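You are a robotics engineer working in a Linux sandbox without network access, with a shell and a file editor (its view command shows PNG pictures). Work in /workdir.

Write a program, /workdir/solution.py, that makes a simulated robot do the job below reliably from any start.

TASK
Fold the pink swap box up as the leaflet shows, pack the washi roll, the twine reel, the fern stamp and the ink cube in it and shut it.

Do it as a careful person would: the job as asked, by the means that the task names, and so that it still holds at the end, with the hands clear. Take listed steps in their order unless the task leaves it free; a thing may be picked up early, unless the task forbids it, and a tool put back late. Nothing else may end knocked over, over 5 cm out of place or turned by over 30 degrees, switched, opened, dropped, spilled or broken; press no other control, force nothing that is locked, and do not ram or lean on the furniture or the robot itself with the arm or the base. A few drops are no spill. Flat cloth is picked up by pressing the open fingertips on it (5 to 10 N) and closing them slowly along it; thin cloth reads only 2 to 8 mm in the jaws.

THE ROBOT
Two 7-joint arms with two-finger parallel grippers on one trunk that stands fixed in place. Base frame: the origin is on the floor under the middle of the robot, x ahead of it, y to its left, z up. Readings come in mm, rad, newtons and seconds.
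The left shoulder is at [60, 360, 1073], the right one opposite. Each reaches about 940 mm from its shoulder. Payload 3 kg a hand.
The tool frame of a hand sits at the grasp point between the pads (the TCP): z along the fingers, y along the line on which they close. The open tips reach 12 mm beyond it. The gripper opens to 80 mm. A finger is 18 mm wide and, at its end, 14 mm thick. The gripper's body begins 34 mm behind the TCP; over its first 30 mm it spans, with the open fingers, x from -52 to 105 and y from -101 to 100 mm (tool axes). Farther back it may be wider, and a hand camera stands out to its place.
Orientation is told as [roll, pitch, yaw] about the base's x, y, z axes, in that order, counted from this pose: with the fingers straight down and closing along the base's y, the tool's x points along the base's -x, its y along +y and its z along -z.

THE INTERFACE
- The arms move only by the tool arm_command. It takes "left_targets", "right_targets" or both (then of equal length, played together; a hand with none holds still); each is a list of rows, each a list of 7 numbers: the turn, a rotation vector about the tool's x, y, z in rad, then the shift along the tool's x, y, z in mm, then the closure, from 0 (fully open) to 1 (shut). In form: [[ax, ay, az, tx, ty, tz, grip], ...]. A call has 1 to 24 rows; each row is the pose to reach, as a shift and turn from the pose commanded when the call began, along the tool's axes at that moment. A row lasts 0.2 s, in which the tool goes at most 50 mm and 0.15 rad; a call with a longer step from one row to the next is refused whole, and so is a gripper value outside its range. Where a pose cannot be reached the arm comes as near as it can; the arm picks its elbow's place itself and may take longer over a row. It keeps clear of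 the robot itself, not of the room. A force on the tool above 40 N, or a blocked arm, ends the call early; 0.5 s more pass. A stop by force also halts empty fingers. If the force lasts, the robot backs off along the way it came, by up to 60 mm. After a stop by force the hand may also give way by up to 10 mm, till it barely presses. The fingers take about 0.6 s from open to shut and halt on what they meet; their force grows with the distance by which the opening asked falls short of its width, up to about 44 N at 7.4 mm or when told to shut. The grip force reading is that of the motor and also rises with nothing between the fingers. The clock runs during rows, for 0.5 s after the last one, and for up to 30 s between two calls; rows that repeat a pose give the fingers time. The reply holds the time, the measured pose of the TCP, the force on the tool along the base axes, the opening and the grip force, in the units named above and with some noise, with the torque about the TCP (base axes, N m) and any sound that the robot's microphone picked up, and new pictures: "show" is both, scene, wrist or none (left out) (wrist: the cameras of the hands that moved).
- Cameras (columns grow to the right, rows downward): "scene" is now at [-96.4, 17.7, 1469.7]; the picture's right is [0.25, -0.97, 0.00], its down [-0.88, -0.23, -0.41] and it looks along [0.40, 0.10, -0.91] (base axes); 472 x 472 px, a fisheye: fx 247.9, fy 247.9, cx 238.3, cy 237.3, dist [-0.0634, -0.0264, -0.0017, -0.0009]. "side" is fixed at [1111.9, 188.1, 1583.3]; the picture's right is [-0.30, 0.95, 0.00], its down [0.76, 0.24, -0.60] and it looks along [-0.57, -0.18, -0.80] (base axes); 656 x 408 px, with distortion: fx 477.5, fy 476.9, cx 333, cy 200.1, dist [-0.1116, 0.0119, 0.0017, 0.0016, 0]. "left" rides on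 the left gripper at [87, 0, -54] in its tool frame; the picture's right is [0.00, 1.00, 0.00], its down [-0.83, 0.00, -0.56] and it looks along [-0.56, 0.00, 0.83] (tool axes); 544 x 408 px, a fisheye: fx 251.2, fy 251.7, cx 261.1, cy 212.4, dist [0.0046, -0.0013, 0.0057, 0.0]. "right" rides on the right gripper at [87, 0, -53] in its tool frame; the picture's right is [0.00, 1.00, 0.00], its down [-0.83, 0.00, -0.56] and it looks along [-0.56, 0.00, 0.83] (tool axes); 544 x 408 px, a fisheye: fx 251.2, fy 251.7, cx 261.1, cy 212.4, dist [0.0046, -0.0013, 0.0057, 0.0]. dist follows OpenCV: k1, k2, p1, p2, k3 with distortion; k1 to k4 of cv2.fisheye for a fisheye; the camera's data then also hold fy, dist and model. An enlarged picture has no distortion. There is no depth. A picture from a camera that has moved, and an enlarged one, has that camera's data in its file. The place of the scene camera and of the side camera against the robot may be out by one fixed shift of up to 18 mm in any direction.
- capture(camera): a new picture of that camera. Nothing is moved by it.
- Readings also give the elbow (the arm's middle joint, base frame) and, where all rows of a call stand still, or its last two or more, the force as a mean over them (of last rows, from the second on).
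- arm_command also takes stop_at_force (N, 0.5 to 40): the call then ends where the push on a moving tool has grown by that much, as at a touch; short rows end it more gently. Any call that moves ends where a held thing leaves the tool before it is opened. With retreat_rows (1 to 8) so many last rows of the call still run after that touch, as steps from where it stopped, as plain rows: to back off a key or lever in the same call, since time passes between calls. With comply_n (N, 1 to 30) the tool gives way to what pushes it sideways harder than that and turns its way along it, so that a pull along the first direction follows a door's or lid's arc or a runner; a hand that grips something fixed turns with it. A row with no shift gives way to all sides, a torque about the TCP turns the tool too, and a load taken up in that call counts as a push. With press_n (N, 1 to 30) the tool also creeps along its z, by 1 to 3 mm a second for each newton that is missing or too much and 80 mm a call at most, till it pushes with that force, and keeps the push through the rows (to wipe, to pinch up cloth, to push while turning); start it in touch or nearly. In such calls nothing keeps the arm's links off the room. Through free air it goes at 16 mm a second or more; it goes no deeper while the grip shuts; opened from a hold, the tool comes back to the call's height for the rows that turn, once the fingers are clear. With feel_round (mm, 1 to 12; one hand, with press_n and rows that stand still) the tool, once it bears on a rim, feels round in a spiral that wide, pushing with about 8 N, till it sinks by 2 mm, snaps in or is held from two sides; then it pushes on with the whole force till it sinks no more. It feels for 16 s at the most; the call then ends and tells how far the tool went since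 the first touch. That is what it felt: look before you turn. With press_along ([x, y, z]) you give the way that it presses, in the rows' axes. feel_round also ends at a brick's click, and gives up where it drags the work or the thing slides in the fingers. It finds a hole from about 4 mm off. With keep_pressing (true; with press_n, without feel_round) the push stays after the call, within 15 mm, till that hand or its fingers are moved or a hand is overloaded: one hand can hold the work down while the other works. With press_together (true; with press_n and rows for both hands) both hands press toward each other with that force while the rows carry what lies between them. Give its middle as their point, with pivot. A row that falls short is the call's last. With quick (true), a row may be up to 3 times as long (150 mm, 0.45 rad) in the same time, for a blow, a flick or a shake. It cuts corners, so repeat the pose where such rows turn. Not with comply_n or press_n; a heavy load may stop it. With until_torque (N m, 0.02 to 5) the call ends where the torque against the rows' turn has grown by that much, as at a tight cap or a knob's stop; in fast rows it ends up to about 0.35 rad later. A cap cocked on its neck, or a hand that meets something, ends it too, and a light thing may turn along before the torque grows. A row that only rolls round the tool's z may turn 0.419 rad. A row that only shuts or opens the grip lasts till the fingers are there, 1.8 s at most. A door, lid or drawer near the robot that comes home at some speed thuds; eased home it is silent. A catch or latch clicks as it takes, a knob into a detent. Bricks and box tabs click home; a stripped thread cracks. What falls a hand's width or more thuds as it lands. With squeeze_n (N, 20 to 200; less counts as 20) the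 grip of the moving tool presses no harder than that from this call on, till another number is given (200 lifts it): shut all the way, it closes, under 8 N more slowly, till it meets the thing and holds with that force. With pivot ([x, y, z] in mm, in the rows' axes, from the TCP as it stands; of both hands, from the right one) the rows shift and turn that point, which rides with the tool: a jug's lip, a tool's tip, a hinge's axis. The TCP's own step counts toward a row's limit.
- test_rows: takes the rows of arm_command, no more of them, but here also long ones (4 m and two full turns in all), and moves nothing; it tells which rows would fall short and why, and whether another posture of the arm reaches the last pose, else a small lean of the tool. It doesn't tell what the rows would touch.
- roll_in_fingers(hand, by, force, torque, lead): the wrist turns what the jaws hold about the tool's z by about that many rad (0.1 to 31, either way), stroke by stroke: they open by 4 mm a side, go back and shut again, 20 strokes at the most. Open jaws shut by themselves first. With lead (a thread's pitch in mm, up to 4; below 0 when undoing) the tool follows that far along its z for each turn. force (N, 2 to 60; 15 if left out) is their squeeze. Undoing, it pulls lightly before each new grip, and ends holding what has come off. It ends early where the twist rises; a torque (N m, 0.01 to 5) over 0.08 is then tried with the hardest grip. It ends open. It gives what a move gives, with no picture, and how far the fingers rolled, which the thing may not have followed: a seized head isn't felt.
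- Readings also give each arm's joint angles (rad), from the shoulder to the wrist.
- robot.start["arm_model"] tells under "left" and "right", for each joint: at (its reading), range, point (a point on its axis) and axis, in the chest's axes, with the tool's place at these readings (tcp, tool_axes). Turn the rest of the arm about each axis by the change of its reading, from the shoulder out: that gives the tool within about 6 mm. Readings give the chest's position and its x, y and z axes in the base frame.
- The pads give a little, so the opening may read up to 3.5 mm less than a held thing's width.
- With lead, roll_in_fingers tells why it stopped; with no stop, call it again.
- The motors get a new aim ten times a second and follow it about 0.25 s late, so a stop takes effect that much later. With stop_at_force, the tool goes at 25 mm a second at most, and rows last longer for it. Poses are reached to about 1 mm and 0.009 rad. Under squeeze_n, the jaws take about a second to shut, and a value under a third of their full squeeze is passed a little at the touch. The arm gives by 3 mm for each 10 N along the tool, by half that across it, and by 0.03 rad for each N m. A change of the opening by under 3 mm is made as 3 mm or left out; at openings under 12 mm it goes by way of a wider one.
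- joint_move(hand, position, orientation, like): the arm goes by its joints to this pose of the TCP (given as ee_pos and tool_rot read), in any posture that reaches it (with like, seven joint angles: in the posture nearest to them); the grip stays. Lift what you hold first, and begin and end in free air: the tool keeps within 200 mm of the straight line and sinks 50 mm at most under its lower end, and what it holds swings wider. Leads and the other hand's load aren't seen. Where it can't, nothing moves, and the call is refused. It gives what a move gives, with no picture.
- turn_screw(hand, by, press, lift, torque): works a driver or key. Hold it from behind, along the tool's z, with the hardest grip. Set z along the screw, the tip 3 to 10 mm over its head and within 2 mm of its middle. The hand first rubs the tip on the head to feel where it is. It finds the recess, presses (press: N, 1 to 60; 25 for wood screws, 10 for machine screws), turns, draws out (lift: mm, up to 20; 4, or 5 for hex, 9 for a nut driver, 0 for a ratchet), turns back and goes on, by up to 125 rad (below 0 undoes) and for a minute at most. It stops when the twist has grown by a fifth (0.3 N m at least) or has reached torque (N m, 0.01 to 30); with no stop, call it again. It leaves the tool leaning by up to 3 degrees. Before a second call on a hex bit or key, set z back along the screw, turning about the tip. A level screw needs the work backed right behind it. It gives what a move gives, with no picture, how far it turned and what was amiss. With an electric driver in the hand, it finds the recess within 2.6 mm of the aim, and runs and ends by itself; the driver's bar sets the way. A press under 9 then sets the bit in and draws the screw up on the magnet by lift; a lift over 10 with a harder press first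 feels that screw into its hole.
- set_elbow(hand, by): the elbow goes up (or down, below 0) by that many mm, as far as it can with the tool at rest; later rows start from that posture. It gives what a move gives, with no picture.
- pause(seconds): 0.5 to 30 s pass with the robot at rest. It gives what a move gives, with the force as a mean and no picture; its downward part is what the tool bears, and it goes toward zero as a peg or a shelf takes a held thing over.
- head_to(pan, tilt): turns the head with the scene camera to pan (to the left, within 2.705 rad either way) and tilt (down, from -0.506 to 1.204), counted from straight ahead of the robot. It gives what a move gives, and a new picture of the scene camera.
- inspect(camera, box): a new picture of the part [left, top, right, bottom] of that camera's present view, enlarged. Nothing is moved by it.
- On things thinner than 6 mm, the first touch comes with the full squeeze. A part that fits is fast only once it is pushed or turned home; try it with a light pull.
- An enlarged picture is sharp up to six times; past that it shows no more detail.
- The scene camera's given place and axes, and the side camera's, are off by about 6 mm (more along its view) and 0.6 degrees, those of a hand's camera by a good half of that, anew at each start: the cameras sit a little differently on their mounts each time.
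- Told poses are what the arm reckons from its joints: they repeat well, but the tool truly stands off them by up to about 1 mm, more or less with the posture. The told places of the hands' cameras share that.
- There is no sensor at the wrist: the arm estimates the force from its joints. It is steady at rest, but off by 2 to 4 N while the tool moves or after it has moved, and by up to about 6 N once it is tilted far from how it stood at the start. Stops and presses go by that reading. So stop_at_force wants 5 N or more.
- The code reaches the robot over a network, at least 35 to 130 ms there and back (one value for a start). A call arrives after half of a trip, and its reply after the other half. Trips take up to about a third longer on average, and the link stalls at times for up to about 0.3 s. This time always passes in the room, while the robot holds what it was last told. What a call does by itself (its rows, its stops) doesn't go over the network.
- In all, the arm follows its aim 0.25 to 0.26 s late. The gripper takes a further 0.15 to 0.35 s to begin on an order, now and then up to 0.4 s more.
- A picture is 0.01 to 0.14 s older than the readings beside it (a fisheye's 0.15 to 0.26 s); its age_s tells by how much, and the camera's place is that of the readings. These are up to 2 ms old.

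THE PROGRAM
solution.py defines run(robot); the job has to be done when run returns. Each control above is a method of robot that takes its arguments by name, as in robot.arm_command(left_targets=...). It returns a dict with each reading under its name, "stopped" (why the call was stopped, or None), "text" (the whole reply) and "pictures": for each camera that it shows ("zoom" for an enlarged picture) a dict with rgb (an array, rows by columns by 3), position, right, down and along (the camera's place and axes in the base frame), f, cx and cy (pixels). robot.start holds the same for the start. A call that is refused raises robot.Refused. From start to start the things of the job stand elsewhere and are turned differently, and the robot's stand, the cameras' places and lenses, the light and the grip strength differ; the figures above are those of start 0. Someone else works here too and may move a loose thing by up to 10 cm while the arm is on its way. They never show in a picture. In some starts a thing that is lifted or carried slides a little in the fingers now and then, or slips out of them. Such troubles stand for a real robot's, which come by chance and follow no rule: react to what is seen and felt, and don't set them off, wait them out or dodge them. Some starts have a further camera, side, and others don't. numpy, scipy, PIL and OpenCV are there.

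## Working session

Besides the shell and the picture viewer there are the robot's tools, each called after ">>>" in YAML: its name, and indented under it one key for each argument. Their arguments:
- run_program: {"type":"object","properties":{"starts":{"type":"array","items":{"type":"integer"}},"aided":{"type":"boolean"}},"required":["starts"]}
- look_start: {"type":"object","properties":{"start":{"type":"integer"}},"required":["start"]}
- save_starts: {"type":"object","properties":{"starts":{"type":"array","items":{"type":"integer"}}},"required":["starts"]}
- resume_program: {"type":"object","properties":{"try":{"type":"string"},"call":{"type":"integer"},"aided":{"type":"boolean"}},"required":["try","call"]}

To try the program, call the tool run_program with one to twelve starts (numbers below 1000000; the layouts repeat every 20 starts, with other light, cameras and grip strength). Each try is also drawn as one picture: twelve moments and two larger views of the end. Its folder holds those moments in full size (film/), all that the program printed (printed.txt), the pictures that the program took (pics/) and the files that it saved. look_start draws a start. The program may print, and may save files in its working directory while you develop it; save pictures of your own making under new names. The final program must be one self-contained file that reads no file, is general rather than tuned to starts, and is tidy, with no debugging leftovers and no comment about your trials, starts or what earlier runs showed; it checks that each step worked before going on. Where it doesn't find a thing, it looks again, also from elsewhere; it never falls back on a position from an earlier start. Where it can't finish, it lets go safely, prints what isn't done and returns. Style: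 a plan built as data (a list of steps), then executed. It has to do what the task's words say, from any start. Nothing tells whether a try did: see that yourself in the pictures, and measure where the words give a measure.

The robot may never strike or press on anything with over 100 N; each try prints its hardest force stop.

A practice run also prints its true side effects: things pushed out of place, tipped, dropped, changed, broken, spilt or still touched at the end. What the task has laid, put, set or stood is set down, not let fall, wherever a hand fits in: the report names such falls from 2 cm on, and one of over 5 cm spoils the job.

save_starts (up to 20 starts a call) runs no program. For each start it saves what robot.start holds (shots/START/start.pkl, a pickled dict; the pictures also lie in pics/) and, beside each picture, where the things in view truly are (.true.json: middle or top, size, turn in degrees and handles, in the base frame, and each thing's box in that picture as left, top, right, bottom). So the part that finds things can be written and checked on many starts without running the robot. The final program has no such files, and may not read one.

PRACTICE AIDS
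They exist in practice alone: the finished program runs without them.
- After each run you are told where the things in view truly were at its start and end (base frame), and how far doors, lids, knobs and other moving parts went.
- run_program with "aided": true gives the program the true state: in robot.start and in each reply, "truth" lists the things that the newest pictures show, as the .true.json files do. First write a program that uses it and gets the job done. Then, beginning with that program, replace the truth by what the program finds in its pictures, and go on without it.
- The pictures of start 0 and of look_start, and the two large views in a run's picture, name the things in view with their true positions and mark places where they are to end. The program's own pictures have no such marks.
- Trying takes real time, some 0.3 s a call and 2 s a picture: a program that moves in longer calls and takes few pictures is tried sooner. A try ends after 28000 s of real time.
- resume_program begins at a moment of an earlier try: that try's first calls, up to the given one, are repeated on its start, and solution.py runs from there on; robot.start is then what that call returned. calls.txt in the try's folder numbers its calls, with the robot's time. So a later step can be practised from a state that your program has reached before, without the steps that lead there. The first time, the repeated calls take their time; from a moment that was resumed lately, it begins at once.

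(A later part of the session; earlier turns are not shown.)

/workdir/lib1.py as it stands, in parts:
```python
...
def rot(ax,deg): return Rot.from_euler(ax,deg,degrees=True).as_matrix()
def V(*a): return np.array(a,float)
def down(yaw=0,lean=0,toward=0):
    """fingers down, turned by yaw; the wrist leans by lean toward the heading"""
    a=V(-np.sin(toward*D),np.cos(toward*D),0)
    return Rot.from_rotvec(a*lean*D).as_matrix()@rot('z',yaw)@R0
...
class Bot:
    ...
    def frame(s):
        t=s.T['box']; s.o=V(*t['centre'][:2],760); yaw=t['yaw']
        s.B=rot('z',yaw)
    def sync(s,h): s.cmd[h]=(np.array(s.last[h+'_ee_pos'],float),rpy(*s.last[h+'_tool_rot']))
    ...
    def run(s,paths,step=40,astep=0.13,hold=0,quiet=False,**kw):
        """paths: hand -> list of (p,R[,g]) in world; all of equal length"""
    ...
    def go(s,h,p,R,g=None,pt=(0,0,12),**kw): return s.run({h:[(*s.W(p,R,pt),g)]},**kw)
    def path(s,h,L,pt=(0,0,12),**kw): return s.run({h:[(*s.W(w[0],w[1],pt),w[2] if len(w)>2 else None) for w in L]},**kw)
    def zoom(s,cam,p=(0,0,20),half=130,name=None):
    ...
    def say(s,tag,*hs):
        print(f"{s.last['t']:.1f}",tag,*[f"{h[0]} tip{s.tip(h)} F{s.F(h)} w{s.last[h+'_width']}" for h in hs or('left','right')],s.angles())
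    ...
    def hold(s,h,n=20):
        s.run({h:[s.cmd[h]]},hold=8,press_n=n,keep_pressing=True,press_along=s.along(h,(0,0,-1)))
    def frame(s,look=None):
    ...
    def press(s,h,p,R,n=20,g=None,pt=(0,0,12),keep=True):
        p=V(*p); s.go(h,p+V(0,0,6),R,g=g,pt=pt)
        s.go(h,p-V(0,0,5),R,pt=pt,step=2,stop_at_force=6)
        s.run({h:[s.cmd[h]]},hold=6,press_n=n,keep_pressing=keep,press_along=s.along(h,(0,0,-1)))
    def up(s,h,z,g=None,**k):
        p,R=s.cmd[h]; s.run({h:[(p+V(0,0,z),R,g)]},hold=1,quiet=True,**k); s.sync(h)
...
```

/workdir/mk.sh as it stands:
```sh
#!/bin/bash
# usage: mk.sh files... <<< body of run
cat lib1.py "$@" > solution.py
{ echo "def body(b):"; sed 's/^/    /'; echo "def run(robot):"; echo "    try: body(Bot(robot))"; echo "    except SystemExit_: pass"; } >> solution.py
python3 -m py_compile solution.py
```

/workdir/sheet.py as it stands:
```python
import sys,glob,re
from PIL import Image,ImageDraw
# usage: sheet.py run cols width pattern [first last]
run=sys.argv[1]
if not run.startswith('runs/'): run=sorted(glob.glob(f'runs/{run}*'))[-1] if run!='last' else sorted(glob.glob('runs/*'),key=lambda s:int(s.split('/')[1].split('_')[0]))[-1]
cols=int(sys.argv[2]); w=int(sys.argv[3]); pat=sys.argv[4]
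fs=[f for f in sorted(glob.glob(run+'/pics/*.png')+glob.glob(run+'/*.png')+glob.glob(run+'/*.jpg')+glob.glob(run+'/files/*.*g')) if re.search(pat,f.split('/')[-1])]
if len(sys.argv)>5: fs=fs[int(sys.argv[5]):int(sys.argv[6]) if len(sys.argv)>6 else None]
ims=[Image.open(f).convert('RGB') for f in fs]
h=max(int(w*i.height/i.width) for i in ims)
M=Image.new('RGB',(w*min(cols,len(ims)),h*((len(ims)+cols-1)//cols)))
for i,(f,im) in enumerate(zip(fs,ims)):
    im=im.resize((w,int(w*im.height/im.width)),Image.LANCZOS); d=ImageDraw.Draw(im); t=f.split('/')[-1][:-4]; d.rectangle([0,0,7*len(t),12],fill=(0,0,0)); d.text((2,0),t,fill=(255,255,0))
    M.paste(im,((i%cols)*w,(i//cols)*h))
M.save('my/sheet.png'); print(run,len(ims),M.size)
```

View /workdir/my/sheet.png

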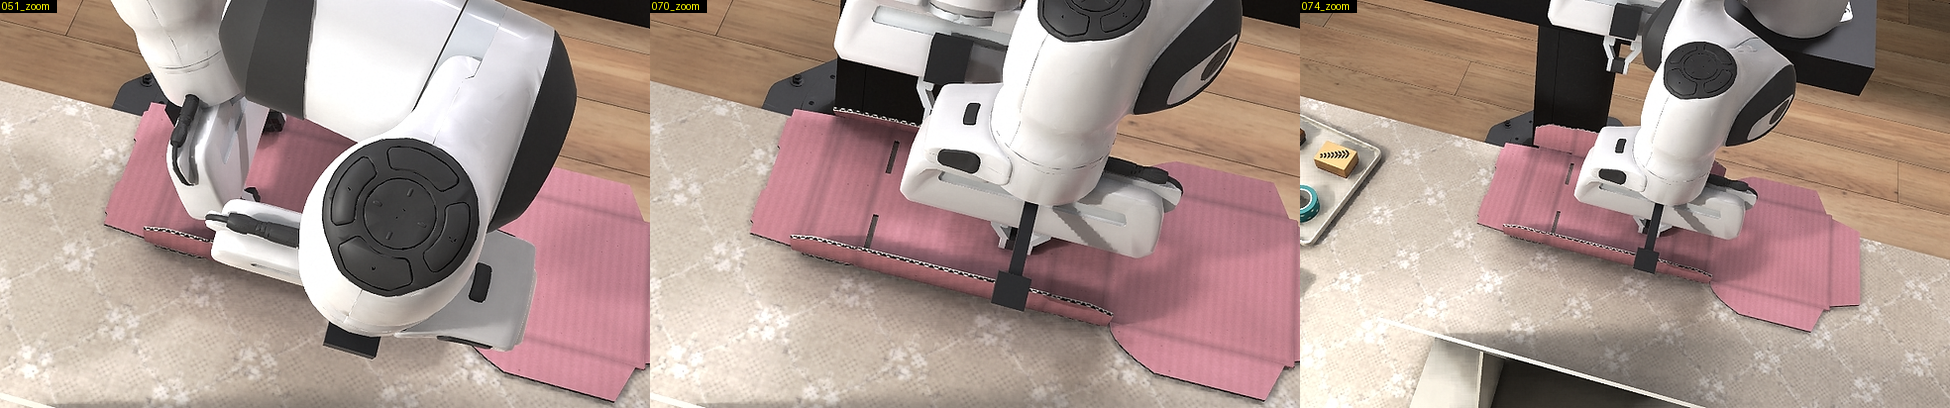

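```bash
cd /workdir; cat > steps1.py <<'E'
EDGE=500
def look(b,half=170,p=(0,0,20)):
    b.zoom('side',p=p,half=half)
def seen(b):
    b.frame(look='side')
def place(b,Y=170):
    seen(b); look(b,230); b.frame()
    for i in range(4):
        if np.hypot(*(b.o[:2]-(EDGE+50,Y)))<3 and abs(b.yaw)<1: break
        h='left'; b.go(h,(0,20,60),down(0),g=0); b.sync(h)
        b.press(h,(0,20,3),down(0),14,keep=False)
        p,R=b.cmd[h]; Q=rot('z',0-b.yaw); q=V(EDGE+50,Y,760)+Q@(p-b.o)
        b.run({h:[(q,Q@R)]},step=20,astep=0.05,hold=2,press_n=14); print('miss',b.cmd[h][0]-q)
        b.up(h,20,step=10); b.frame(); print('box',b.o,b.yaw)
def side_arc(sx,Y,a,r=30,off=1.4):
    a=a*D; return (sx*(74+r*np.cos(a)+off*np.sin(a)),Y,1.4+r*np.sin(a)-off*np.cos(a))
def right_side(b):
    H=down(90,15,-90); Y=58; Wk=down(0,25,0); pt=(9,0,10)
    b.go('left',(140,Y+40,120),Wk,g=1,pt=pt)
    b.go('right',(-35,-120,120),H,g=0.05); b.sync('right')
    b.press('right',(-35,-46,5),H,10,keep=False); b.say('rocker')
    b.go('left',(130,Y,40),Wk,pt=pt); b.sync('left'); b.go('left',(130,Y,12),Wk,pt=pt)
    p,R=b.cmd['right']; e=V(EDGE,0,760)
    def rock(a): Q=rot('y',-a); return (e+Q@(p-e),Q@R)
    b.run({'right':[rock(10)]},astep=0.04,hold=2); b.say('tilt')
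    b.go('left',(106,Y,12),Wk,pt=pt,step=10); b.say('under')
    b.run({'right':[rock(0)]},astep=0.03,hold=2); b.say('flat')
    b.hold('right',28); b.say('hold')
    for A in ((30,40,50,60),(70,80,90),(100,110,120,130)):
        b.path('left',[(side_arc(1,Y,t),Wk) for t in A],pt=pt,hold=2); b.say(f'fold {A[-1]}')
    look(b)
    b.r.pause(seconds=8)
    b.path('left',[(side_arc(1,Y,t),Wk) for t in (110,90,70,50)]+[((125,Y,40),Wk),((125,Y+60,110),Wk)],pt=pt); b.say('off')
    b.up('right',80)
def left_side(b):
    Wk=down(0,30,180); pt=(-9,0,10); Y=-35
    b.go('right',(-150,-170,110),down(20,15,180),g=1)
    H=down(-180)
    b.go('left',(40,120,120),down(-90),g=0.15); seen(b); b.go('left',(25,30,80),H); b.sync('left')
    b.press('left',(25,30,3),H,26); b.say('hold')
    b.go('right',(-145,Y-40,20),Wk,pt=pt); b.go('right',(-130,Y,-15),Wk,pt=pt); b.sync('right')
    b.go('right',(-106,Y,-15),Wk,pt=pt); b.say('under')
    for A in ((-10,0,10),(20,30,40,50,60),(70,80,90),(100,110,120,134)):
        b.path('right',[(side_arc(-1,Y,t),Wk) for t in A],pt=pt,hold=2); b.say(f'fold {A[-1]}')
    look(b)
    b.r.pause(seconds=8)
    b.path('right',[(side_arc(-1,Y,t),Wk) for t in (110,90,70,50)]+[((-130,Y,30),Wk),((-150,Y-130,60),Wk),((-120,-190,120),down(40))],pt=pt); b.say('off')
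    b.up('left',80)
def ear(b,h,sx,sy,R,hold=3):
    # the inner finger's pad middle follows the path; the hand's middle is 46.7 further out
    hx,hy=79,75.5
    def at(a,r=36):
        a=a*D; n=V(np.cos(a),np.sin(a))          # outward normal of the ear (x out, y along)
        c=V(hx-r*np.sin(a),hy+r*np.cos(a))+n*(1.4+6.7*abs(n[0])+9*abs(n[1]))
        return (sx*(c[0]+46.7),sy*c[1],14)
    p=V(*at(0))+V(sx*12,0,0)
    b.go(h,p+V(0,0,60),R,g=0); b.sync(h); b.go(h,p,R)
    b.path(h,[(at(a),R) for a in range(0,91,15)],hold=1); b.say('ear 90',h)
    b.path(h,[(at(a),R) for a in range(105,151,15)],hold=1); b.say('ear 150',h)
    q=V(sx*77,sy*42,14)
    b.path(h,[(q+V(sx*10,0,0),R,0.3),(q,R,0.6),(q,R,1)],hold=hold*5,squeeze_n=20); b.say('pinch',h)
    look(b)
    b.path(h,[(q,R,0.5),(q,R,0),(q,R,0)],hold=2); b.up(h,60); b.say('off',h)
E
./mk.sh steps1.py <<'E'
place(b); right_side(b); left_side(b)
b.go('left',(0,150,100),down(-90),g=0.3);b.sync('left'); seen(b); b.go('right',(0,-130,130),down(90),g=0)
b.press('left',(0,150,3),down(-90),15)
ear(b,'right',1,-1,down(90))
ear(b,'right',-1,-1,down(90))
look(b)
E
```

```text
(no output)
```

>>> run_program:
  starts: [0]
  aided: true

```text
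start 0: the program ran to its end; ended at 8 s after 8 calls; force stops 1, the hardest at 40 N; side effects: swap box is still touched; picture: runs/017_start0/film.png
truly, at the start (base frame, mm): pink swap box middle [646.0, 144.0, 761.0], turned -1.0 degrees; washi roll middle [679.0, -223.0, 774.0], turned -100.0 degrees; pink swap box inside top [646.0, 146.0, 763.0], turned -1.0 degrees; twine reel middle [665.0, -301.0, 779.0], turned -100.0 degrees; fern stamp middle [601.0, -209.0, 775.0], turned -96.0 degrees; ink cube middle [587.0, -287.0, 774.0], turned -105.0 degrees; pink swap box back wall middle [647.0, 245.0, 761.0], turned to -0.0 degrees (shut 90.0, open 0.0); box leaflet middle [855.0, 217.0, 883.0], turned -89.0 degrees; pink swap box right side middle [742.0, 143.0, 761.0], turned to 0.0 degrees (shut 90.0, open 0.0); pink swap box left side middle [551.0, 145.0, 761.0], turned to 0.0 degrees (shut 90.0, open 0.0); pink swap box right back ear middle [743.0, 243.0, 761.0], turned to 0.0 degrees (shut 90.0, open 0.0); pink swap box left back ear middle [552.0, 245.0, 761.0], turned to 0.0 degrees (shut 90.0, open 0.0); pink swap box front wall middle [645.0, 43.0, 761.0], turned to -0.0 degrees (shut 90.0, open 0.0); pink swap box lid middle [648.0, 340.0, 761.0], turned to 0.0 degrees (shut 90.0, open 0.0); pink swap box wall top middle [645.0, 19.0, 761.0], turned to 0.0 degrees (shut 90.0, open 0.0); pink swap box right lid wing middle [734.0, 342.0, 761.0], turned to 0.0 degrees (shut 90.0, open 0.0)
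truly, at the end (base frame, mm): pink swap box middle [627.0, 149.0, 761.0], turned -1.0 degrees; washi roll middle [679.0, -223.0, 774.0], turned -100.0 degrees; pink swap box inside top [627.0, 150.0, 763.0], turned -1.0 degrees; twine reel middle [665.0, -301.0, 779.0], turned -100.0 degrees; fern stamp middle [601.0, -209.0, 775.0], turned -96.0 degrees; ink cube middle [587.0, -287.0, 774.0], turned -105.0 degrees; pink swap box back wall middle [629.0, 249.0, 761.0], turned to -0.0 degrees (shut 90.0, open 0.0); pink swap box left side middle [532.0, 150.0, 762.0], turned to 0.0 degrees (shut 90.0, open 0.0); pink swap box right side middle [723.0, 147.0, 762.0], turned to 0.0 degrees (shut 90.0, open 0.0); pink swap box left back ear middle [533.0, 250.0, 762.0], turned to 0.0 degrees (shut 90.0, open 0.0); pink swap box front wall middle [626.0, 48.0, 762.0], turned to 0.2 degrees (shut 90.0, open 0.0); pink swap box right back ear middle [724.0, 247.0, 762.0], turned to 0.1 degrees (shut 90.0, open 0.0); pink swap box wall top middle [626.0, 23.0, 762.0], turned to -0.0 degrees (shut 90.0, open 0.0); pink swap box left front ear middle [530.0, 47.0, 762.0], turned to 0.0 degrees (shut 90.0, open 0.0); pink swap box right front ear middle [721.0, 45.0, 762.0], turned to 0.0 degrees (shut 90.0, open 0.0); pink swap box inner wall middle [625.0, -1.0, 762.0], turned to -0.0 degrees (shut 90.0, open 0.0)
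truly, parts that move: pink swap box back wall turns from 90 (shut) to 0 (open) degrees: -0 at the start, -0 to -0 on the way, -0 at the end; pink swap box right side turns from 90 (shut) to 0 (open) degrees: 0 at the start, 0 to 0 on the way, 0 at the end; pink swap box left side turns from 90 (shut) to 0 (open) degrees: 0 at the start, 0 to 0 on the way, 0 at the end; pink swap box right back ear turns from 90 (shut) to 0 (open) degrees: 0 at the start, 0 to 0.1 on the way, 0.1 at the end; pink swap box left back ear turns from 90 (shut) to 0 (open) degrees: 0 at the start, 0 to 0 on the way, 0 at the end; pink swap box front wall turns from 90 (shut) to 0 (open) degrees: -0 at the start, -0 to 0.2 on the way, 0.2 at the end; pink swap box lid turns from 90 (shut) to 0 (open) degrees: 0 at the start, 0 to 0 on the way, 0 at the end; pink swap box wall top turns from 90 (shut) to 0 (open) degrees: 0 at the start, 0 to 0 on the way, -0 at the end
7.5 ABORT stopped in row 3 (left hand): the force on the tool passed its limit at 40 N (the readings are from  l tip[-23.4  26.5   3.6] F[1.  0.  1.3] w79.9 r tip[-182.9 -436.5  268.3] F[ 0.  -0.5 -0.8] w79.9  | box [628.0, 149.0, 762.0] -1.0 tilt 0
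```

```bash
cd /workdir; python3 - <<'E'
s=open('steps1.py').read()
s=s.replace("b.press(h,(0,20,3),down(0),14,keep=False)","b.press(h,(0,20,3),down(0),10,keep=False); b.say('pressed',h)")
s=s.replace("b.run({h:[(q,Q@R)]},step=20,astep=0.05,hold=2,press_n=14); print('miss',b.cmd[h][0]-q)","""
        for f in (0.25,0.5,1):
            Qf=rot('z',-b.yaw*f); b.run({h:[(p+(q-p)*f,Qf@R)]},step=6,astep=0.03); b.say('drag',h)
        print('miss',b.cmd[h][0]-q)""")
open('steps1.py','w').write(s)
E
./mk.sh steps1.py <<'E'
place(b); right_side(b); left_side(b)
b.go('left',(0,150,100),down(-90),g=0.3);b.sync('left'); seen(b); b.go('right',(0,-130,130),down(90),g=0)
b.press('left',(0,150,3),down(-90),15)
ear(b,'right',1,-1,down(90))
ear(b,'right',-1,-1,down(90))
look(b)
E
```

```text
(no output)
```

>>> run_program:
  starts: [0]
  aided: true

```text
start 0: the program ran to its end; ended at 97 s after 63 calls; force stops 1, the hardest at 40 N; side effects: swap box is still touched; picture: runs/018_start0/film.png
truly, at the start (base frame, mm): pink swap box middle [646.0, 144.0, 761.0], turned -1.0 degrees; washi roll middle [679.0, -223.0, 774.0], turned -100.0 degrees; pink swap box inside top [646.0, 146.0, 763.0], turned -1.0 degrees; twine reel middle [665.0, -301.0, 779.0], turned -100.0 degrees; fern stamp middle [601.0, -209.0, 775.0], turned -96.0 degrees; ink cube middle [587.0, -287.0, 774.0], turned -105.0 degrees; pink swap box back wall middle [647.0, 245.0, 761.0], turned to -0.0 degrees (shut 90.0, open 0.0); box leaflet middle [855.0, 217.0, 883.0], turned -89.0 degrees; pink swap box right side middle [742.0, 143.0, 761.0], turned to 0.0 degrees (shut 90.0, open 0.0); pink swap box left side middle [551.0, 145.0, 761.0], turned to 0.0 degrees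 (shut 90.0, open 0.0); pink swap box right back ear middle [743.0, 243.0, 761.0], turned to 0.0 degrees (shut 90.0, open 0.0); pink swap box left back ear middle [552.0, 245.0, 761.0], turned to 0.0 degrees (shut 90.0, open 0.0); pink swap box front wall middle [645.0, 43.0, 761.0], turned to -0.0 degrees (shut 90.0, open 0.0); pink swap box lid middle [648.0, 340.0, 761.0], turned to 0.0 degrees (shut 90.0, open 0.0); pink swap box wall top middle [645.0, 19.0, 761.0], turned to 0.0 degrees (shut 90.0, open 0.0); pink swap box right lid wing middle [734.0, 342.0, 761.0], turned to 0.0 degrees (shut 90.0, open 0.0)
truly, at the end (base frame, mm): pink swap box middle [552.0, 170.0, 761.0], turned 1.0 degrees; washi roll middle [679.0, -223.0, 774.0], turned -100.0 degrees; pink swap box inside top [552.0, 172.0, 763.0], turned 1.0 degrees; twine reel middle [665.0, -301.0, 779.0], turned -100.0 degrees; fern stamp middle [601.0, -209.0, 775.0], turned -96.0 degrees; ink cube middle [587.0, -287.0, 774.0], turned -105.0 degrees; pink swap box left side middle [457.0, 169.0, 762.0], turned to 0.3 degrees (shut 90.0, open 0.0); pink swap box right side middle [633.0, 172.0, 782.0], turned to 72.4 degrees (shut 90.0, open 0.0); pink swap box left front ear middle [459.0, 66.0, 762.0], turned to 0.0 degrees (shut 90.0, open 0.0); pink swap box back wall middle [551.0, 271.0, 761.0], turned to 0.0 degrees (shut 90.0, open 0.0); pink swap box right back ear middle [631.0, 272.0, 782.0], turned to 0.0 degrees (shut 90.0, open 0.0); pink swap box front wall middle [554.0, 70.0, 762.0], turned to 0.3 degrees (shut 90.0, open 0.0); pink swap box left back ear middle [456.0, 269.0, 762.0], turned to 0.0 degrees (shut 90.0, open 0.0); pink swap box right front ear middle [634.0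, 69.0, 782.0], turned to 0.6 degrees (shut 90.0, open 0.0); pink swap box wall top middle [554.0, 45.0, 762.0], turned to 0.0 degrees (shut 90.0, open 0.0); pink swap box lid middle [550.0, 367.0, 761.0], turned to -0.0 degrees (shut 90.0, open 0.0)
truly, parts that move: pink swap box back wall turns from 90 (shut) to 0 (open) degrees: -0 at the start, -1.3 to -0 on the way, 0 at the end; pink swap box right side turns from 90 (shut) to 0 (open) degrees: 0 at the start, 0 to 123.6 on the way, 72.4 at the end; pink swap box left side turns from 90 (shut) to 0 (open) degrees: 0 at the start, -0.9 to 0.3 on the way, 0.3 at the end; pink swap box right back ear turns from 90 (shut) to 0 (open) degrees: 0 at the start, 0 to 0 on the way, 0 at the end; pink swap box left back ear turns from 90 (shut) to 0 (open) degrees: 0 at the start, 0 to 0 on the way, 0 at the end; pink swap box front wall turns from 90 (shut) to 0 (open) degrees: -0 at the start, -0 to 5.5 on the way, 0.3 at the end; pink swap box lid turns from 90 (shut) to 0 (open) degrees: 0 at the start, 0 to 0 on the way, -0 at the end; pink swap box wall top turns from 90 (shut) to 0 (open) degrees: 0 at the start, 0 to 0 on the way, 0 at the end
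2  9.9] w79.9  | box [552.0, 169.0, 761.0] -1.0 tilt 0
37.7 drag l tip[ 0.6 19.8  3.3] F[0.1 0.5 8.5] w79.9  | box [552.0, 169.0, 761.0] -1.0 tilt 0
38.5 drag l tip[ 0.6 19.8  3.3] F[2.  0.9 7.9] w79.9  | box [552.0, 169.0, 761.0] -1.0 tilt 0
39.2 drag l tip[-0.5 20.4  3.2] F[-0.2 -1.5  7.3] w79.9  | box [552.0, 169.0, 761.0] -1.0 tilt 0
miss [0. 0. 0.]
box [551.2 169.2 760. ] -1.1178435937618318
50.4 rocker l tip[147.5  98.1 114.1] F[ 0.4 -0.5 -1.8] w0.0 r tip[-35.  -46.6   5.1] F[-3.8 -5.7 10.2] w77.0  | box [552.0, 170.0, 761.0] -1.0 tilt 0
54.3 tilt l tip[136.8  58.3   6.6] F[ 1.5  0.5 -0.8] w0.0 r tip[-36.  -46.4   7.7] F[ 0.1 -2.4  7.9] w77.0 Lside=-0.5 | box [551.0, 170.0, 770.0] -1.0 tilt 10
55.5 under l tip[113.9  58.6   7.3] F[ 3.8  0.8 -1.8] w0.0 r tip[-36.4 -46.4   7.7] F[-1.2 -3.6  7.2] w77.0 Lside=-0.8 Rside=1.0 | box [550.0, 170.0, 770.0] -1.0 tilt 10
57.6 flat l tip[113.2  58.6   5.6] F[ 3.4  1.2 -4.4] w0.0 r tip[-36.  -45.6   7.7] F[-5.5 -3.9 12.1] w76.7 backwall=-1.3 frontwall=5.5 Lside=-0.8 Rfrontear=1.4 Rside=12.2 | box [549.0, 171.0, 770.0] 0.0 tilt 6
60.0 hold l tip[112.7  58.4   5.3] F[ 2.4  0.2 -4.9] w0.0 r tip[-35.1 -45.    5.2] F[-10.   -5.3  27.5] w76.7 frontwall=1.2 Lside=-0.8 Rfrontear=1.4 Rside=25.3 | box [550.0, 171.0, 762.0] 0.0 tilt 1
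61.7 fold 60 l tip[98.5 59.2 21. ] F[ 3.7  2.1 -2.8] w0.0 r tip[-35.1 -44.9   5. ] F[-6.9 -4.  26.6] w76.7 frontwall=1.1 Lside=-0.8 Rfrontear=1.4 Rside=55.5 | box [550.0, 171.0, 762.0] 1.0 tilt 0
63.3 fold 90 l tip[83.6 57.9 26.6] F[ 5.   0.1 -1.3] w0.0 r tip[-35.2 -44.7   5. ] F[-6.4 -3.3 26.8] w76.7 frontwall=1.1 Lside=-0.8 Rfrontear=1.4 Rside=81.2 | box [549.0, 172.0, 762.0] 1.0 tilt 0
65.1 fold 130 l tip[64.4 57.9 21.6] F[ 3.8 -0.4  1.6] w0.0 r tip[-35.2 -44.7   4.9] F[-5.8 -2.6 26.4] w76.7 Lside=-0.8 Rfrontear=0.7 Rside=122.9 | box [549.0, 172.0, 761.0] 1.0 tilt 0
76.6 off l tip[133.2 117.1 104.8] F[-0.2  0.2 -2.1] w0.0 r tip[-34.8 -44.6   4.9] F[-5.7 -3.2 27.7] w76.7 Lside=-0.9 Rfrontear=0.6 Rside=72.5 | box [550.0, 172.0, 762.0] 1.0 tilt 0
92.2 hold l tip[26.1 30.2  3. ] F[-9.   3.1 25.8] w68.0 r tip[-154.2 -167.6  109.2] F[-1.2  1.   0.2] w0.0 Lside=-0.9 Rfrontear=0.6 Rside=72.5 | box [550.0, 171.0, 761.0] 1.0 tilt 0
96.4 ABORT stopped in row 1 (left hand): the force on the tool passed its limit at 40 N (the readings are from  l tip[27.3 29.8  3.3] F[-1.2  0.8  1.5] w68.0 r tip[-113.   -35.4  -22.7] F[-2.9  0.  -0.6] w0.0 Rfrontear=0.6 Rside=72.4 | box [552.0, 170.0, 761.0] 1.0 tilt 0
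```

```bash
cd /workdir; cut -c1-260 $(ls -d runs/* | tail -1)/printed.txt | head -32
```

```text
6.3 pressed l tip[ 0.5 19.6  3.3] F[-3.5  1.4 10.5] w79.9  | box [647.0, 144.0, 761.0] -1.0 tilt 0
7.9 drag l tip[-22.6  26.    3.6] F[ 2.2 -0.9  3.1] w79.9  | box [629.0, 148.0, 761.0] -1.0 tilt 0
9.5 drag l tip[-46.1  32.1   3.1] F[ 1.4  1.1 10.9] w79.9  | box [611.0, 152.0, 761.0] -1.0 tilt 0
11.8 drag l tip[-93.   44.7   3.1] F[ 3.9 -1.6  7.5] w79.9  | box [572.0, 160.0, 761.0] -2.0 tilt 0
miss [0. 0. 0.]
box [571.  160.2 760. ] -2.0557427675583755
18.5 pressed l tip[ 0.7 19.2  3.4] F[-3.5  1.3  9.9] w79.9  | box [571.0, 160.0, 761.0] -2.0 tilt 0
19.2 drag l tip[-2.4 21.1  3.4] F[ 1.6 -0.4  6. ] w79.9  | box [568.0, 162.0, 761.0] -2.0 tilt 0
20.0 drag l tip[-8.7 24.1  3.4] F[ 1.9 -1.6  6.5] w79.9  | box [563.0, 164.0, 761.0] -2.0 tilt 0
21.0 drag l tip[-18.8  28.5   3.6] F[ 3.2 -1.6  4.2] w79.9  | box [555.0, 168.0, 761.0] -2.0 tilt 0
miss [0. 0. 0.]
box [554.  167.8 760. ] -1.5
27.8 pressed l tip[ 0.2 20.   3.3] F[-3.5  1.7  8.7] w79.9  | box [554.0, 168.0, 761.0] -2.0 tilt 0
28.5 drag l tip[ 0.2 20.1  3.3] F[-0.7 -0.7  8. ] w79.9  | box [554.0, 168.0, 761.0] -2.0 tilt 0
29.3 drag l tip[-0.4 20.5  3.3] F[ 2.  -0.4  6.9] w79.9  | box [554.0, 168.0, 761.0] -1.0 tilt 0
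30.1 drag l tip[-2.2 21.7  3.3] F[2.5 0.3 7.1] w79.9  | box [553.0, 169.0, 761.0] -1.0 tilt 0
miss [0. 0. 0.]
box [552.2 169.  760. ] -1.1216014875848117
36.9 pressed l tip[ 0.5 19.8  3.3] F[-3.   2.2  9.9] w79.9  | box [552.0, 169.0, 761.0] -1.0 tilt 0
37.7 drag l tip[ 0.6 19.8  3.3] F[0.1 0.5 8.5] w79.9  | box [552.0, 169.0, 761.0] -1.0 tilt 0
38.5 drag l tip[ 0.6 19.8  3.3] F[2.  0.9 7.9] w79.9  | box [552.0, 169.0, 761.0] -1.0 tilt 0
39.2 drag l tip[-0.5 20.4  3.2] F[-0.2 -1.5  7.3] w79.9  | box [552.0, 169.0, 761.0] -1.0 tilt 0
miss [0. 0. 0.]
box [551.2 169.2 760. ] -1.1178435937618318
50.4 rocker l tip[147.5  98.1 114.1] F[ 0.4 -0.5 -1.8] w0.0 r tip[-35.  -46.6   5.1] F[-3.8 -5.7 10.2] w77.0  | box [552.0, 170.0, 761.0] -1.0 tilt 0
54.3 tilt l tip[136.8  58.3   6.6] F[ 1.5  0.5 -0.8] w0.0 r tip[-36.  -46.4   7.7] F[ 0.1 -2.4  7.9] w77.0 Lside=-0.5 | box [551.0, 170.0, 770.0] -1.0 tilt 10
55.5 under l tip[113.9  58.6   7.3] F[ 3.8  0.8 -1.8] w0.0 r tip[-36.4 -46.4   7.7] F[-1.2 -3.6  7.2] w77.0 Lside=-0.8 Rside=1.0 | box [550.0, 170.0, 770.0] -1.0 tilt 10
57.6 flat l tip[113.2  58.6   5.6] F[ 3.4  1.2 -4.4] w0.0 r tip[-36.  -45.6   7.7] F[-5.5 -3.9 12.1] w76.7 backwall=-1.3 frontwall=5.5 Lside=-0.8 Rfrontear=1.4 Rside=12.2 | box [549.0, 171.0, 770.0] 0.0 tilt 6
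60.0 hold l tip[112.7  58.4   5.3] F[ 2.4  0.2 -4.9] w0.0 r tip[-35.1 -45.    5.2] F[-10.   -5.3  27.5] w76.7 frontwall=1.2 Lside=-0.8 Rfrontear=1.4 Rside=25.3 | box [550.0, 171.0, 762.0] 0.0 tilt 1
61.7 fold 60 l tip[98.5 59.2 21. ] F[ 3.7  2.1 -2.8] w0.0 r tip[-35.1 -44.9   5. ] F[-6.9 -4.  26.6] w76.7 frontwall=1.1 Lside=-0.8 Rfrontear=1.4 Rside=55.5 | box [550.0, 171.0, 762.0] 1.0 tilt 0
63.3 fold 90 l tip[83.6 57.9 26.6] F[ 5.   0.1 -1.3] w0.0 r tip[-35.2 -44.7   5. ] F[-6.4 -3.3 26.8] w76.7 frontwall=1.1 Lside=-0.8 Rfrontear=1.4 Rside=81.2 | box [549.0, 172.0, 762.0] 1.0 tilt 0
65.1 fold 130 l tip[64.4 57.9 21.6] F[ 3.8 -0.4  1.6] w0.0 r tip[-35.2 -44.7   4.9] F[-5.8 -2.6 26.4] w76.7 Lside=-0.8 Rfrontear=0.7 Rside=122.9 | box [549.0, 172.0, 761.0] 1.0 tilt 0
```

```bash
cd /workdir; tail -12 runs/018_start0/calls.txt; python3 sheet.py last 3 650 'zoom' -3; ./mk.sh steps1.py <<'E'
b.o=V(550,171,760); b.yaw=1; b.B=rot('z',1)
Wk=down(0,30,180); pt=(-9,0,10); Y=-35
b.say('start')
for x in range(-126,-103,3):
    b.go('right',(x,Y,-15),Wk,pt=pt); b.say(f'x {x}')
for i in range(4): b.r.pause(seconds=2); b.last=b.r.pause(seconds=0.5); b.say('wait')
E
```

```text
52 77.8 s arm_command
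53 80.3 s arm_command
54 83.7 s arm_command
55 83.7 s capture
56 87.5 s arm_command
57 88.5 s arm_command
58 90.2 s arm_command
59 92.2 s arm_command
60 94.4 s arm_command
61 95.4 s arm_command
62 96.4 s arm_command
63 96.5 s inspect
runs/018_start0 3 (1950, 408)
```

View /workdir/my/sheet.png

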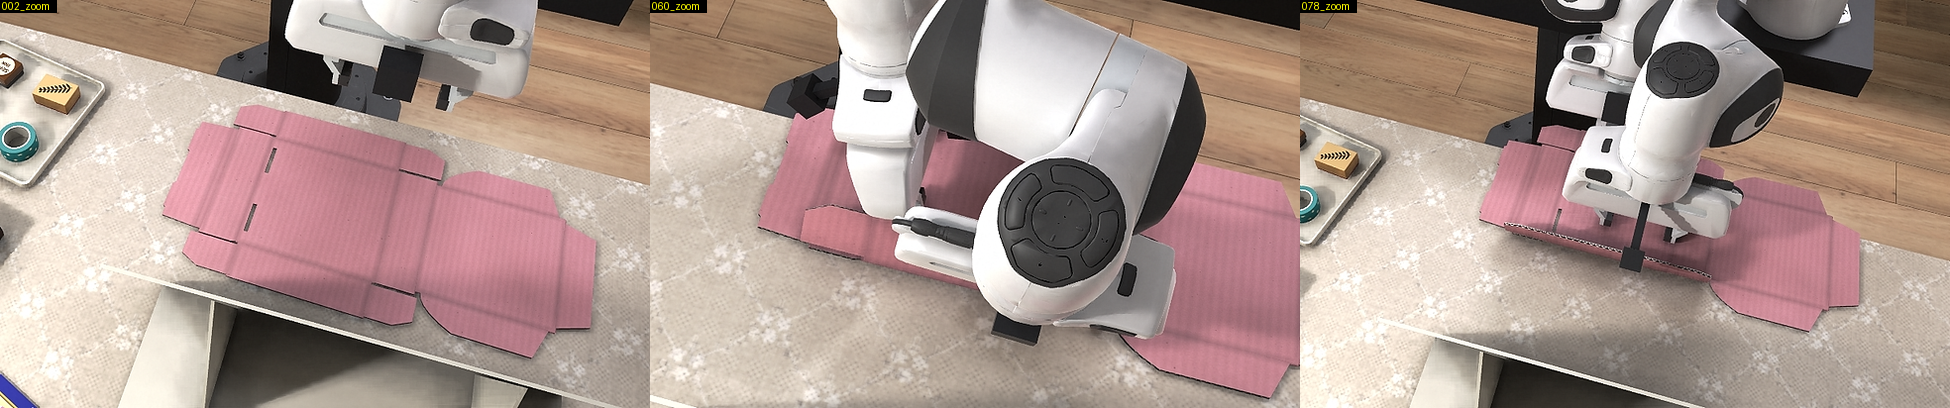

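>>> resume_program:
  try: "runs/018_start0"
  call: 61
  aided: true

```text
start 0: the program ran to its end; ended at 116 s after 16 calls; force stops 0; side effects: swap box is still touched; swap box left side is still touched; picture: runs/019_start0/film.png
truly, at the start (base frame, mm): pink swap box middle [646.0, 144.0, 761.0], turned -1.0 degrees; washi roll middle [679.0, -223.0, 774.0], turned -100.0 degrees; pink swap box inside top [646.0, 146.0, 763.0], turned -1.0 degrees; twine reel middle [665.0, -301.0, 779.0], turned -100.0 degrees; fern stamp middle [601.0, -209.0, 775.0], turned -96.0 degrees; ink cube middle [587.0, -287.0, 774.0], turned -105.0 degrees; pink swap box back wall middle [647.0, 245.0, 761.0], turned to -0.0 degrees (shut 90.0, open 0.0); box leaflet middle [855.0, 217.0, 883.0], turned -89.0 degrees; pink swap box right side middle [742.0, 143.0, 761.0], turned to 0.0 degrees (shut 90.0, open 0.0); pink swap box left side middle [551.0, 145.0, 761.0], turned to 0.0 degrees (shut 90.0, open 0.0); pink swap box right back ear middle [743.0, 243.0, 761.0], turned to 0.0 degrees (shut 90.0, open 0.0); pink swap box left back ear middle [552.0, 245.0, 761.0], turned to 0.0 degrees (shut 90.0, open 0.0); pink swap box front wall middle [645.0, 43.0, 761.0], turned to -0.0 degrees (shut 90.0, open 0.0); pink swap box lid middle [648.0, 340.0, 761.0], turned to 0.0 degrees (shut 90.0, open 0.0); pink swap box wall top middle [645.0, 19.0, 761.0], turned to 0.0 degrees (shut 90.0, open 0.0); pink swap box right lid wing middle [734.0, 342.0, 761.0], turned to 0.0 degrees (shut 90.0, open 0.0)
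truly, at the end (base frame, mm): pink swap box middle [553.0, 170.0, 761.0], turned 1.0 degrees; washi roll middle [679.0, -223.0, 774.0], turned -100.0 degrees; pink swap box inside top [553.0, 172.0, 763.0], turned 1.0 degrees; twine reel middle [665.0, -301.0, 779.0], turned -100.0 degrees; fern stamp middle [601.0, -209.0, 775.0], turned -96.0 degrees; ink cube middle [587.0, -287.0, 774.0], turned -105.0 degrees; pink swap box left side middle [457.0, 169.0, 762.0], turned to 0.0 degrees (shut 90.0, open 0.0); pink swap box right side middle [634.0, 171.0, 782.0], turned to 72.5 degrees (shut 90.0, open 0.0); pink swap box left front ear middle [459.0, 66.0, 762.0], turned to 0.0 degrees (shut 90.0, open 0.0); pink swap box back wall middle [552.0, 271.0, 762.0], turned to 0.0 degrees (shut 90.0, open 0.0); pink swap box right back ear middle [632.0, 271.0, 782.0], turned to 0.0 degrees (shut 90.0, open 0.0); pink swap box front wall middle [554.0, 69.0, 762.0], turned to 0.3 degrees (shut 90.0, open 0.0); pink swap box left back ear middle [457.0, 269.0, 762.0], turned to 0.0 degrees (shut 90.0, open 0.0); pink swap box right front ear middle [634.0, 68.0, 782.0], turned to 0.6 degrees (shut 90.0, open 0.0); pink swap box wall top middle [555.0, 45.0, 762.0], turned to 0.0 degrees (shut 90.0, open 0.0); pink swap box inner wall middle [555.0, 20.0, 762.0], turned to -0.0 degrees (shut 90.0, open 0.0)
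truly, parts that move: pink swap box back wall turns from 90 (shut) to 0 (open) degrees: -0 at the start, -1.3 to -0 on the way, 0 at the end; pink swap box right side turns from 90 (shut) to 0 (open) degrees: 0 at the start, 0 to 123.6 on the way, 72.5 at the end; pink swap box left side turns from 90 (shut) to 0 (open) degrees: 0 at the start, -0.9 to 0 on the way, 0 at the end; pink swap box right back ear turns from 90 (shut) to 0 (open) degrees: 0 at the start, 0 to 0 on the way, 0 at the end; pink swap box left back ear turns from 90 (shut) to 0 (open) degrees: 0 at the start, 0 to 0 on the way, 0 at the end; pink swap box front wall turns from 90 (shut) to 0 (open) degrees: -0 at the start, -0 to 5.5 on the way, 0.3 at the end; pink swap box lid turns from 90 (shut) to 0 (open) degrees: 0 at the start, 0 to 0 on the way, -0 at the end; pink swap box wall top turns from 90 (shut) to 0 (open) degrees: 0 at the start, 0 to 0 on the way, 0 at the end
95.4 start l tip[26.5 29.8  3.1] F[-6.8  2.7 25.5] w68.0 r tip[-136.5  -34.1  -21.6] F[-1.8 -1.5  0.7] w0.0 Lside=-0.9 Rfrontear=0.6 Rside=72.5 | box [550.0, 170.0, 761.0] 1.0 tilt 0
96.1 x -126 l tip[26.6 29.7  3.1] F[-6.2  3.5 25.5] w68.0 r tip[-132.9  -33.9  -21.1] F[-2.9 -0.5  0.8] w0.0 Lside=-0.9 Rfrontear=0.6 Rside=72.5 | box [551.0, 170.0, 761.0] 1.0 tilt 0
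96.9 x -123 l tip[26.7 29.7  3.1] F[-6.2  3.4 25.5] w68.0 r tip[-129.7  -34.6  -20.5] F[-2.9 -0.7  0.2] w0.0 Lside=-0.9 Rfrontear=0.6 Rside=72.5 | box [551.0, 170.0, 761.0] 1.0 tilt 0
97.7 x -120 l tip[26.7 29.7  3.1] F[-6.   3.2 25.3] w68.0 r tip[-127.   -34.1  -21.3] F[-1.8 -0.8  0.1] w0.0 Lside=-0.9 Rfrontear=0.6 Rside=72.5 | box [551.0, 170.0, 761.0] 1.0 tilt 0
98.4 x -117 l tip[26.8 29.6  3.1] F[-6.2  3.  25.9] w68.0 r tip[-123.4  -34.5  -21.4] F[-2.2  0.  -0.4] w0.0 Lside=-0.9 Rfrontear=0.6 Rside=72.5 | box [551.0, 170.0, 761.0] 1.0 tilt 0
99.2 x -114 l tip[26.8 29.6  3.1] F[-5.7  3.  25.2] w68.0 r tip[-120.1  -35.   -21.3] F[-2.5  0.3 -0.6] w0.0 Lside=-0.9 Rfrontear=0.6 Rside=72.5 | box [551.0, 170.0, 761.0] 1.0 tilt 0
100.0 x -111 l tip[26.9 29.6  3.1] F[-5.5  3.1 25.2] w68.0 r tip[-117.9  -34.1  -21.2] F[-2.2  0.3 -1.3] w0.0 Lside=-0.9 Rfrontear=0.6 Rside=72.5 | box [551.0, 170.0, 761.0] 1.0 tilt 0
100.7 x -108 l tip[27.  29.6  3.1] F[-5.2  3.1 25. ] w68.0 r tip[-115.3  -34.7  -21.4] F[-4.7 -0.4 -1.4] w0.0 Rfrontear=0.6 Rside=72.5 | box [551.0, 170.0, 761.0] 1.0 tilt 0
101.5 x -105 l tip[27.9 29.5  3.2] F[-2.5  1.5 23.3] w68.0 r tip[-114.   -34.6  -21.4] F[-9.8 -1.9 -1.1] w0.0 Rfrontear=0.6 Rside=72.5 | box [552.0, 170.0, 761.0] 1.0 tilt 0
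105.1 wait l tip[28.4 29.3  3.2] F[-2.2  0.8 24.8] w68.0 r tip[-113.6  -34.9  -21.3] F[-8.2 -1.7 -1.3] w0.0 Rfrontear=0.6 Rside=72.5 | box [552.0, 170.0, 761.0] 1.0 tilt 0
108.8 wait l tip[28.7 29.3  3.2] F[-1.5  0.7 24.7] w68.0 r tip[-113.3  -34.8  -21.2] F[-7.6 -1.3 -1.4] w0.0 Rfrontear=0.6 Rside=72.5 | box [552.0, 170.0, 761.0] 1.0 tilt 0
112.4 wait l tip[28.9 29.3  3.2] F[-0.6  0.5 24.5] w68.0 r tip[-113.2  -34.7  -21.2] F[-7.2 -1.1 -1.4] w0.0 Rfrontear=0.6 Rside=72.5 | box [552.0, 170.0, 761.0] 1.0 tilt 0
116.0 wait l tip[28.9 29.4  3.1] F[-0.2  0.7 24.4] w68.0 r tip[-113.1  -34.5  -21.3] F[-7.  -0.9 -1.3] w0.0 Rfrontear=0.6 Rside=72.5 | box [552.0, 170.0, 761.0] 1.0 tilt 0
```

```bash
cd /workdir; python3 - <<'E'
s=open('steps1.py').read()
s=s.replace("b.press('left',(25,30,3),H,26)","b.press('left',(25,30,3),H,20)")
s=s.replace("b.go('right',(-106,Y,-15),Wk,pt=pt); b.say('under')","b.go('right',(-113,Y,-15),Wk,pt=pt,step=10); b.say('under')")
s=s.replace("for A in ((-10,0,10),(20,30,40,50,60),(70,80,90),(100,110,120,134)):\n        b.path('right',[(side_arc(-1,Y,t),Wk) for t in A],pt=pt,hold=2)","for A in ((0,10),(20,30,40,50,60),(70,80,90),(100,110,120,134)):\n        b.path('right',[(side_arc(-1,Y,t,r=np.interp(t,(0,40),(35,30))),Wk) for t in A],pt=pt,hold=2,step=6)")
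s=s.replace("b.hold('right',28)","b.hold('right',22)")
open('steps1.py','w').write(s)
E
./mk.sh steps1.py <<'E'
seen(b); left_side(b)
b.go('left',(0,150,100),down(-90),g=0.3);b.sync('left'); seen(b); b.go('right',(0,-130,130),down(90),g=0)
b.press('left',(0,150,3),down(-90),15)
ear(b,'right',1,-1,down(90))
ear(b,'right',-1,-1,down(90))
look(b)
E
```

```text
(no output)
```

>>> resume_program:
  try: "runs/018_start0"
  call: 52
  aided: true

```text
start 0: the program ran to its end; ended at 103 s after 16 calls; force stops 0; side effects: swap box is still touched; swap box left side is still touched; picture: runs/020_start0/film.png
truly, at the start (base frame, mm): pink swap box middle [646.0, 144.0, 761.0], turned -1.0 degrees; washi roll middle [679.0, -223.0, 774.0], turned -100.0 degrees; pink swap box inside top [646.0, 146.0, 763.0], turned -1.0 degrees; twine reel middle [665.0, -301.0, 779.0], turned -100.0 degrees; fern stamp middle [601.0, -209.0, 775.0], turned -96.0 degrees; ink cube middle [587.0, -287.0, 774.0], turned -105.0 degrees; pink swap box back wall middle [647.0, 245.0, 761.0], turned to -0.0 degrees (shut 90.0, open 0.0); box leaflet middle [855.0, 217.0, 883.0], turned -89.0 degrees; pink swap box right side middle [742.0, 143.0, 761.0], turned to 0.0 degrees (shut 90.0, open 0.0); pink swap box left side middle [551.0, 145.0, 761.0], turned to 0.0 degrees (shut 90.0, open 0.0); pink swap box right back ear middle [743.0, 243.0, 761.0], turned to 0.0 degrees (shut 90.0, open 0.0); pink swap box left back ear middle [552.0, 245.0, 761.0], turned to 0.0 degrees (shut 90.0, open 0.0); pink swap box front wall middle [645.0, 43.0, 761.0], turned to -0.0 degrees (shut 90.0, open 0.0); pink swap box lid middle [648.0, 340.0, 761.0], turned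 to 0.0 degrees (shut 90.0, open 0.0); pink swap box wall top middle [645.0, 19.0, 761.0], turned to 0.0 degrees (shut 90.0, open 0.0); pink swap box right lid wing middle [734.0, 342.0, 761.0], turned to 0.0 degrees (shut 90.0, open 0.0)
truly, at the end (base frame, mm): pink swap box middle [553.0, 170.0, 761.0], turned 1.0 degrees; washi roll middle [679.0, -223.0, 774.0], turned -100.0 degrees; pink swap box inside top [553.0, 172.0, 763.0], turned 1.0 degrees; twine reel middle [665.0, -301.0, 779.0], turned -100.0 degrees; fern stamp middle [601.0, -209.0, 775.0], turned -96.0 degrees; ink cube middle [587.0, -287.0, 774.0], turned -105.0 degrees; pink swap box left side middle [478.0, 169.0, 783.0], turned to 86.7 degrees (shut 90.0, open 0.0); pink swap box right side middle [634.0, 172.0, 782.0], turned to 72.5 degrees (shut 90.0, open 0.0); pink swap box left front ear middle [480.0, 66.0, 783.0], turned to 0.0 degrees (shut 90.0, open 0.0); pink swap box back wall middle [552.0, 271.0, 761.0], turned to 0.0 degrees (shut 90.0, open 0.0); pink swap box right back ear middle [632.0, 272.0, 782.0], turned to 0.0 degrees (shut 90.0, open 0.0); pink swap box front wall middle [555.0, 69.0, 762.0], turned to 0.3 degrees (shut 90.0, open 0.0); pink swap box left back ear middle [476.0, 269.0, 783.0], turned to 0.0 degrees (shut 90.0, open 0.0); pink swap box wall top middle [555.0, 45.0, 762.0], turned to 0.0 degrees (shut 90.0, open 0.0); pink swap box right front ear middle [635.0, 69.0, 782.0], turned to 0.6 degrees (shut 90.0, open 0.0); pink swap box inner wall middle [556.0, 20.0, 762.0], turned to -0.0 degrees (shut 90.0, open 0.0)
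truly, parts that move: pink swap box back wall turns from 90 (shut) to 0 (open) degrees: -0 at the start, -1.3 to -0 on the way, 0 at the end; pink swap box right side turns from 90 (shut) to 0 (open) degrees: 0 at the start, 0 to 123.6 on the way, 72.5 at the end; pink swap box left side turns from 90 (shut) to 0 (open) degrees: 0 at the start, -0.9 to 86.7 on the way, 86.7 at the end; pink swap box right back ear turns from 90 (shut) to 0 (open) degrees: 0 at the start, 0 to 0 on the way, 0 at the end; pink swap box left back ear turns from 90 (shut) to 0 (open) degrees: 0 at the start, 0 to 0 on the way, 0 at the end; pink swap box front wall turns from 90 (shut) to 0 (open) degrees: -0 at the start, -0 to 5.5 on the way, 0.3 at the end; pink swap box lid turns from 90 (shut) to 0 (open) degrees: 0 at the start, 0 to 0 on the way, -0 at the end; pink swap box wall top turns from 90 (shut) to 0 (open) degrees: 0 at the start, 0 to 0 on the way, 0 at the end
92.4 hold l tip[24.8 29.5  3.1] F[-6.9  1.5 19.3] w68.0 r tip[-148.9 -170.8  109.7] F[-1.6  1.3 -0.7] w0.0 Lside=-0.9 Rfrontear=0.6 Rside=72.5 | box [550.0, 171.0, 761.0] 1.0 tilt 0
96.6 under l tip[25.3 29.3  3.2] F[-6.4  1.5 19.2] w68.0 r tip[-119.8  -35.1  -20.9] F[-3.  -0.4 -0.7] w0.0 Lside=-0.9 Rfrontear=0.6 Rside=72.5 | box [551.0, 170.0, 761.0] 1.0 tilt 0
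98.5 fold 10 l tip[26.7 29.1  3.2] F[-0.6  0.5 19.6] w68.0 r tip[-115.4  -35.4   -2.1] F[-3.9 -2.  -6. ] w0.0 Lside=16.5 Rfrontear=0.6 Rside=72.5 | box [552.0, 170.0, 762.0] 1.0 tilt 0
100.5 fold 60 l tip[27.4 29.   3. ] F[ 1.8  0.9 18.7] w68.0 r tip[-98.9 -34.8  21.4] F[-8.1 -3.  -0.1] w0.0 Lside=55.8 Rfrontear=0.6 Rside=72.5 | box [553.0, 170.0, 761.0] 1.0 tilt 0
102.0 fold 90 l tip[27.7 29.   3. ] F[ 1.8  1.5 21. ] w68.0 r tip[-84.7 -33.5  25.6] F[-7.6  0.3 -1.1] w0.0 Lside=81.8 Rfrontear=0.6 Rside=72.5 | box [553.0, 170.0, 761.0] 1.0 tilt 0
   >> ['right hand out of reach, approached as far as the arm can: row 2 (row 2: the arm would meet the other arm; short by 8.0 mm and 0.0 rad)']
103.0 ABORT None l tip[27.8 28.9  3. ] F[ 2.   1.3 20.8] w68.0 r tip[-82.  -34.5  25.5] F[-7.3 -0.5  0.1] w0.0 Lside=86.7 Rfrontear=0.6 Rside=72.5 | box [553.0, 170.0, 761.0] 1.0 tilt 0
```

```bash
cd /workdir; python3 sheet.py last 2 800 'zoom' -4
```

```text
runs/020_start0 1 (800, 502)
```

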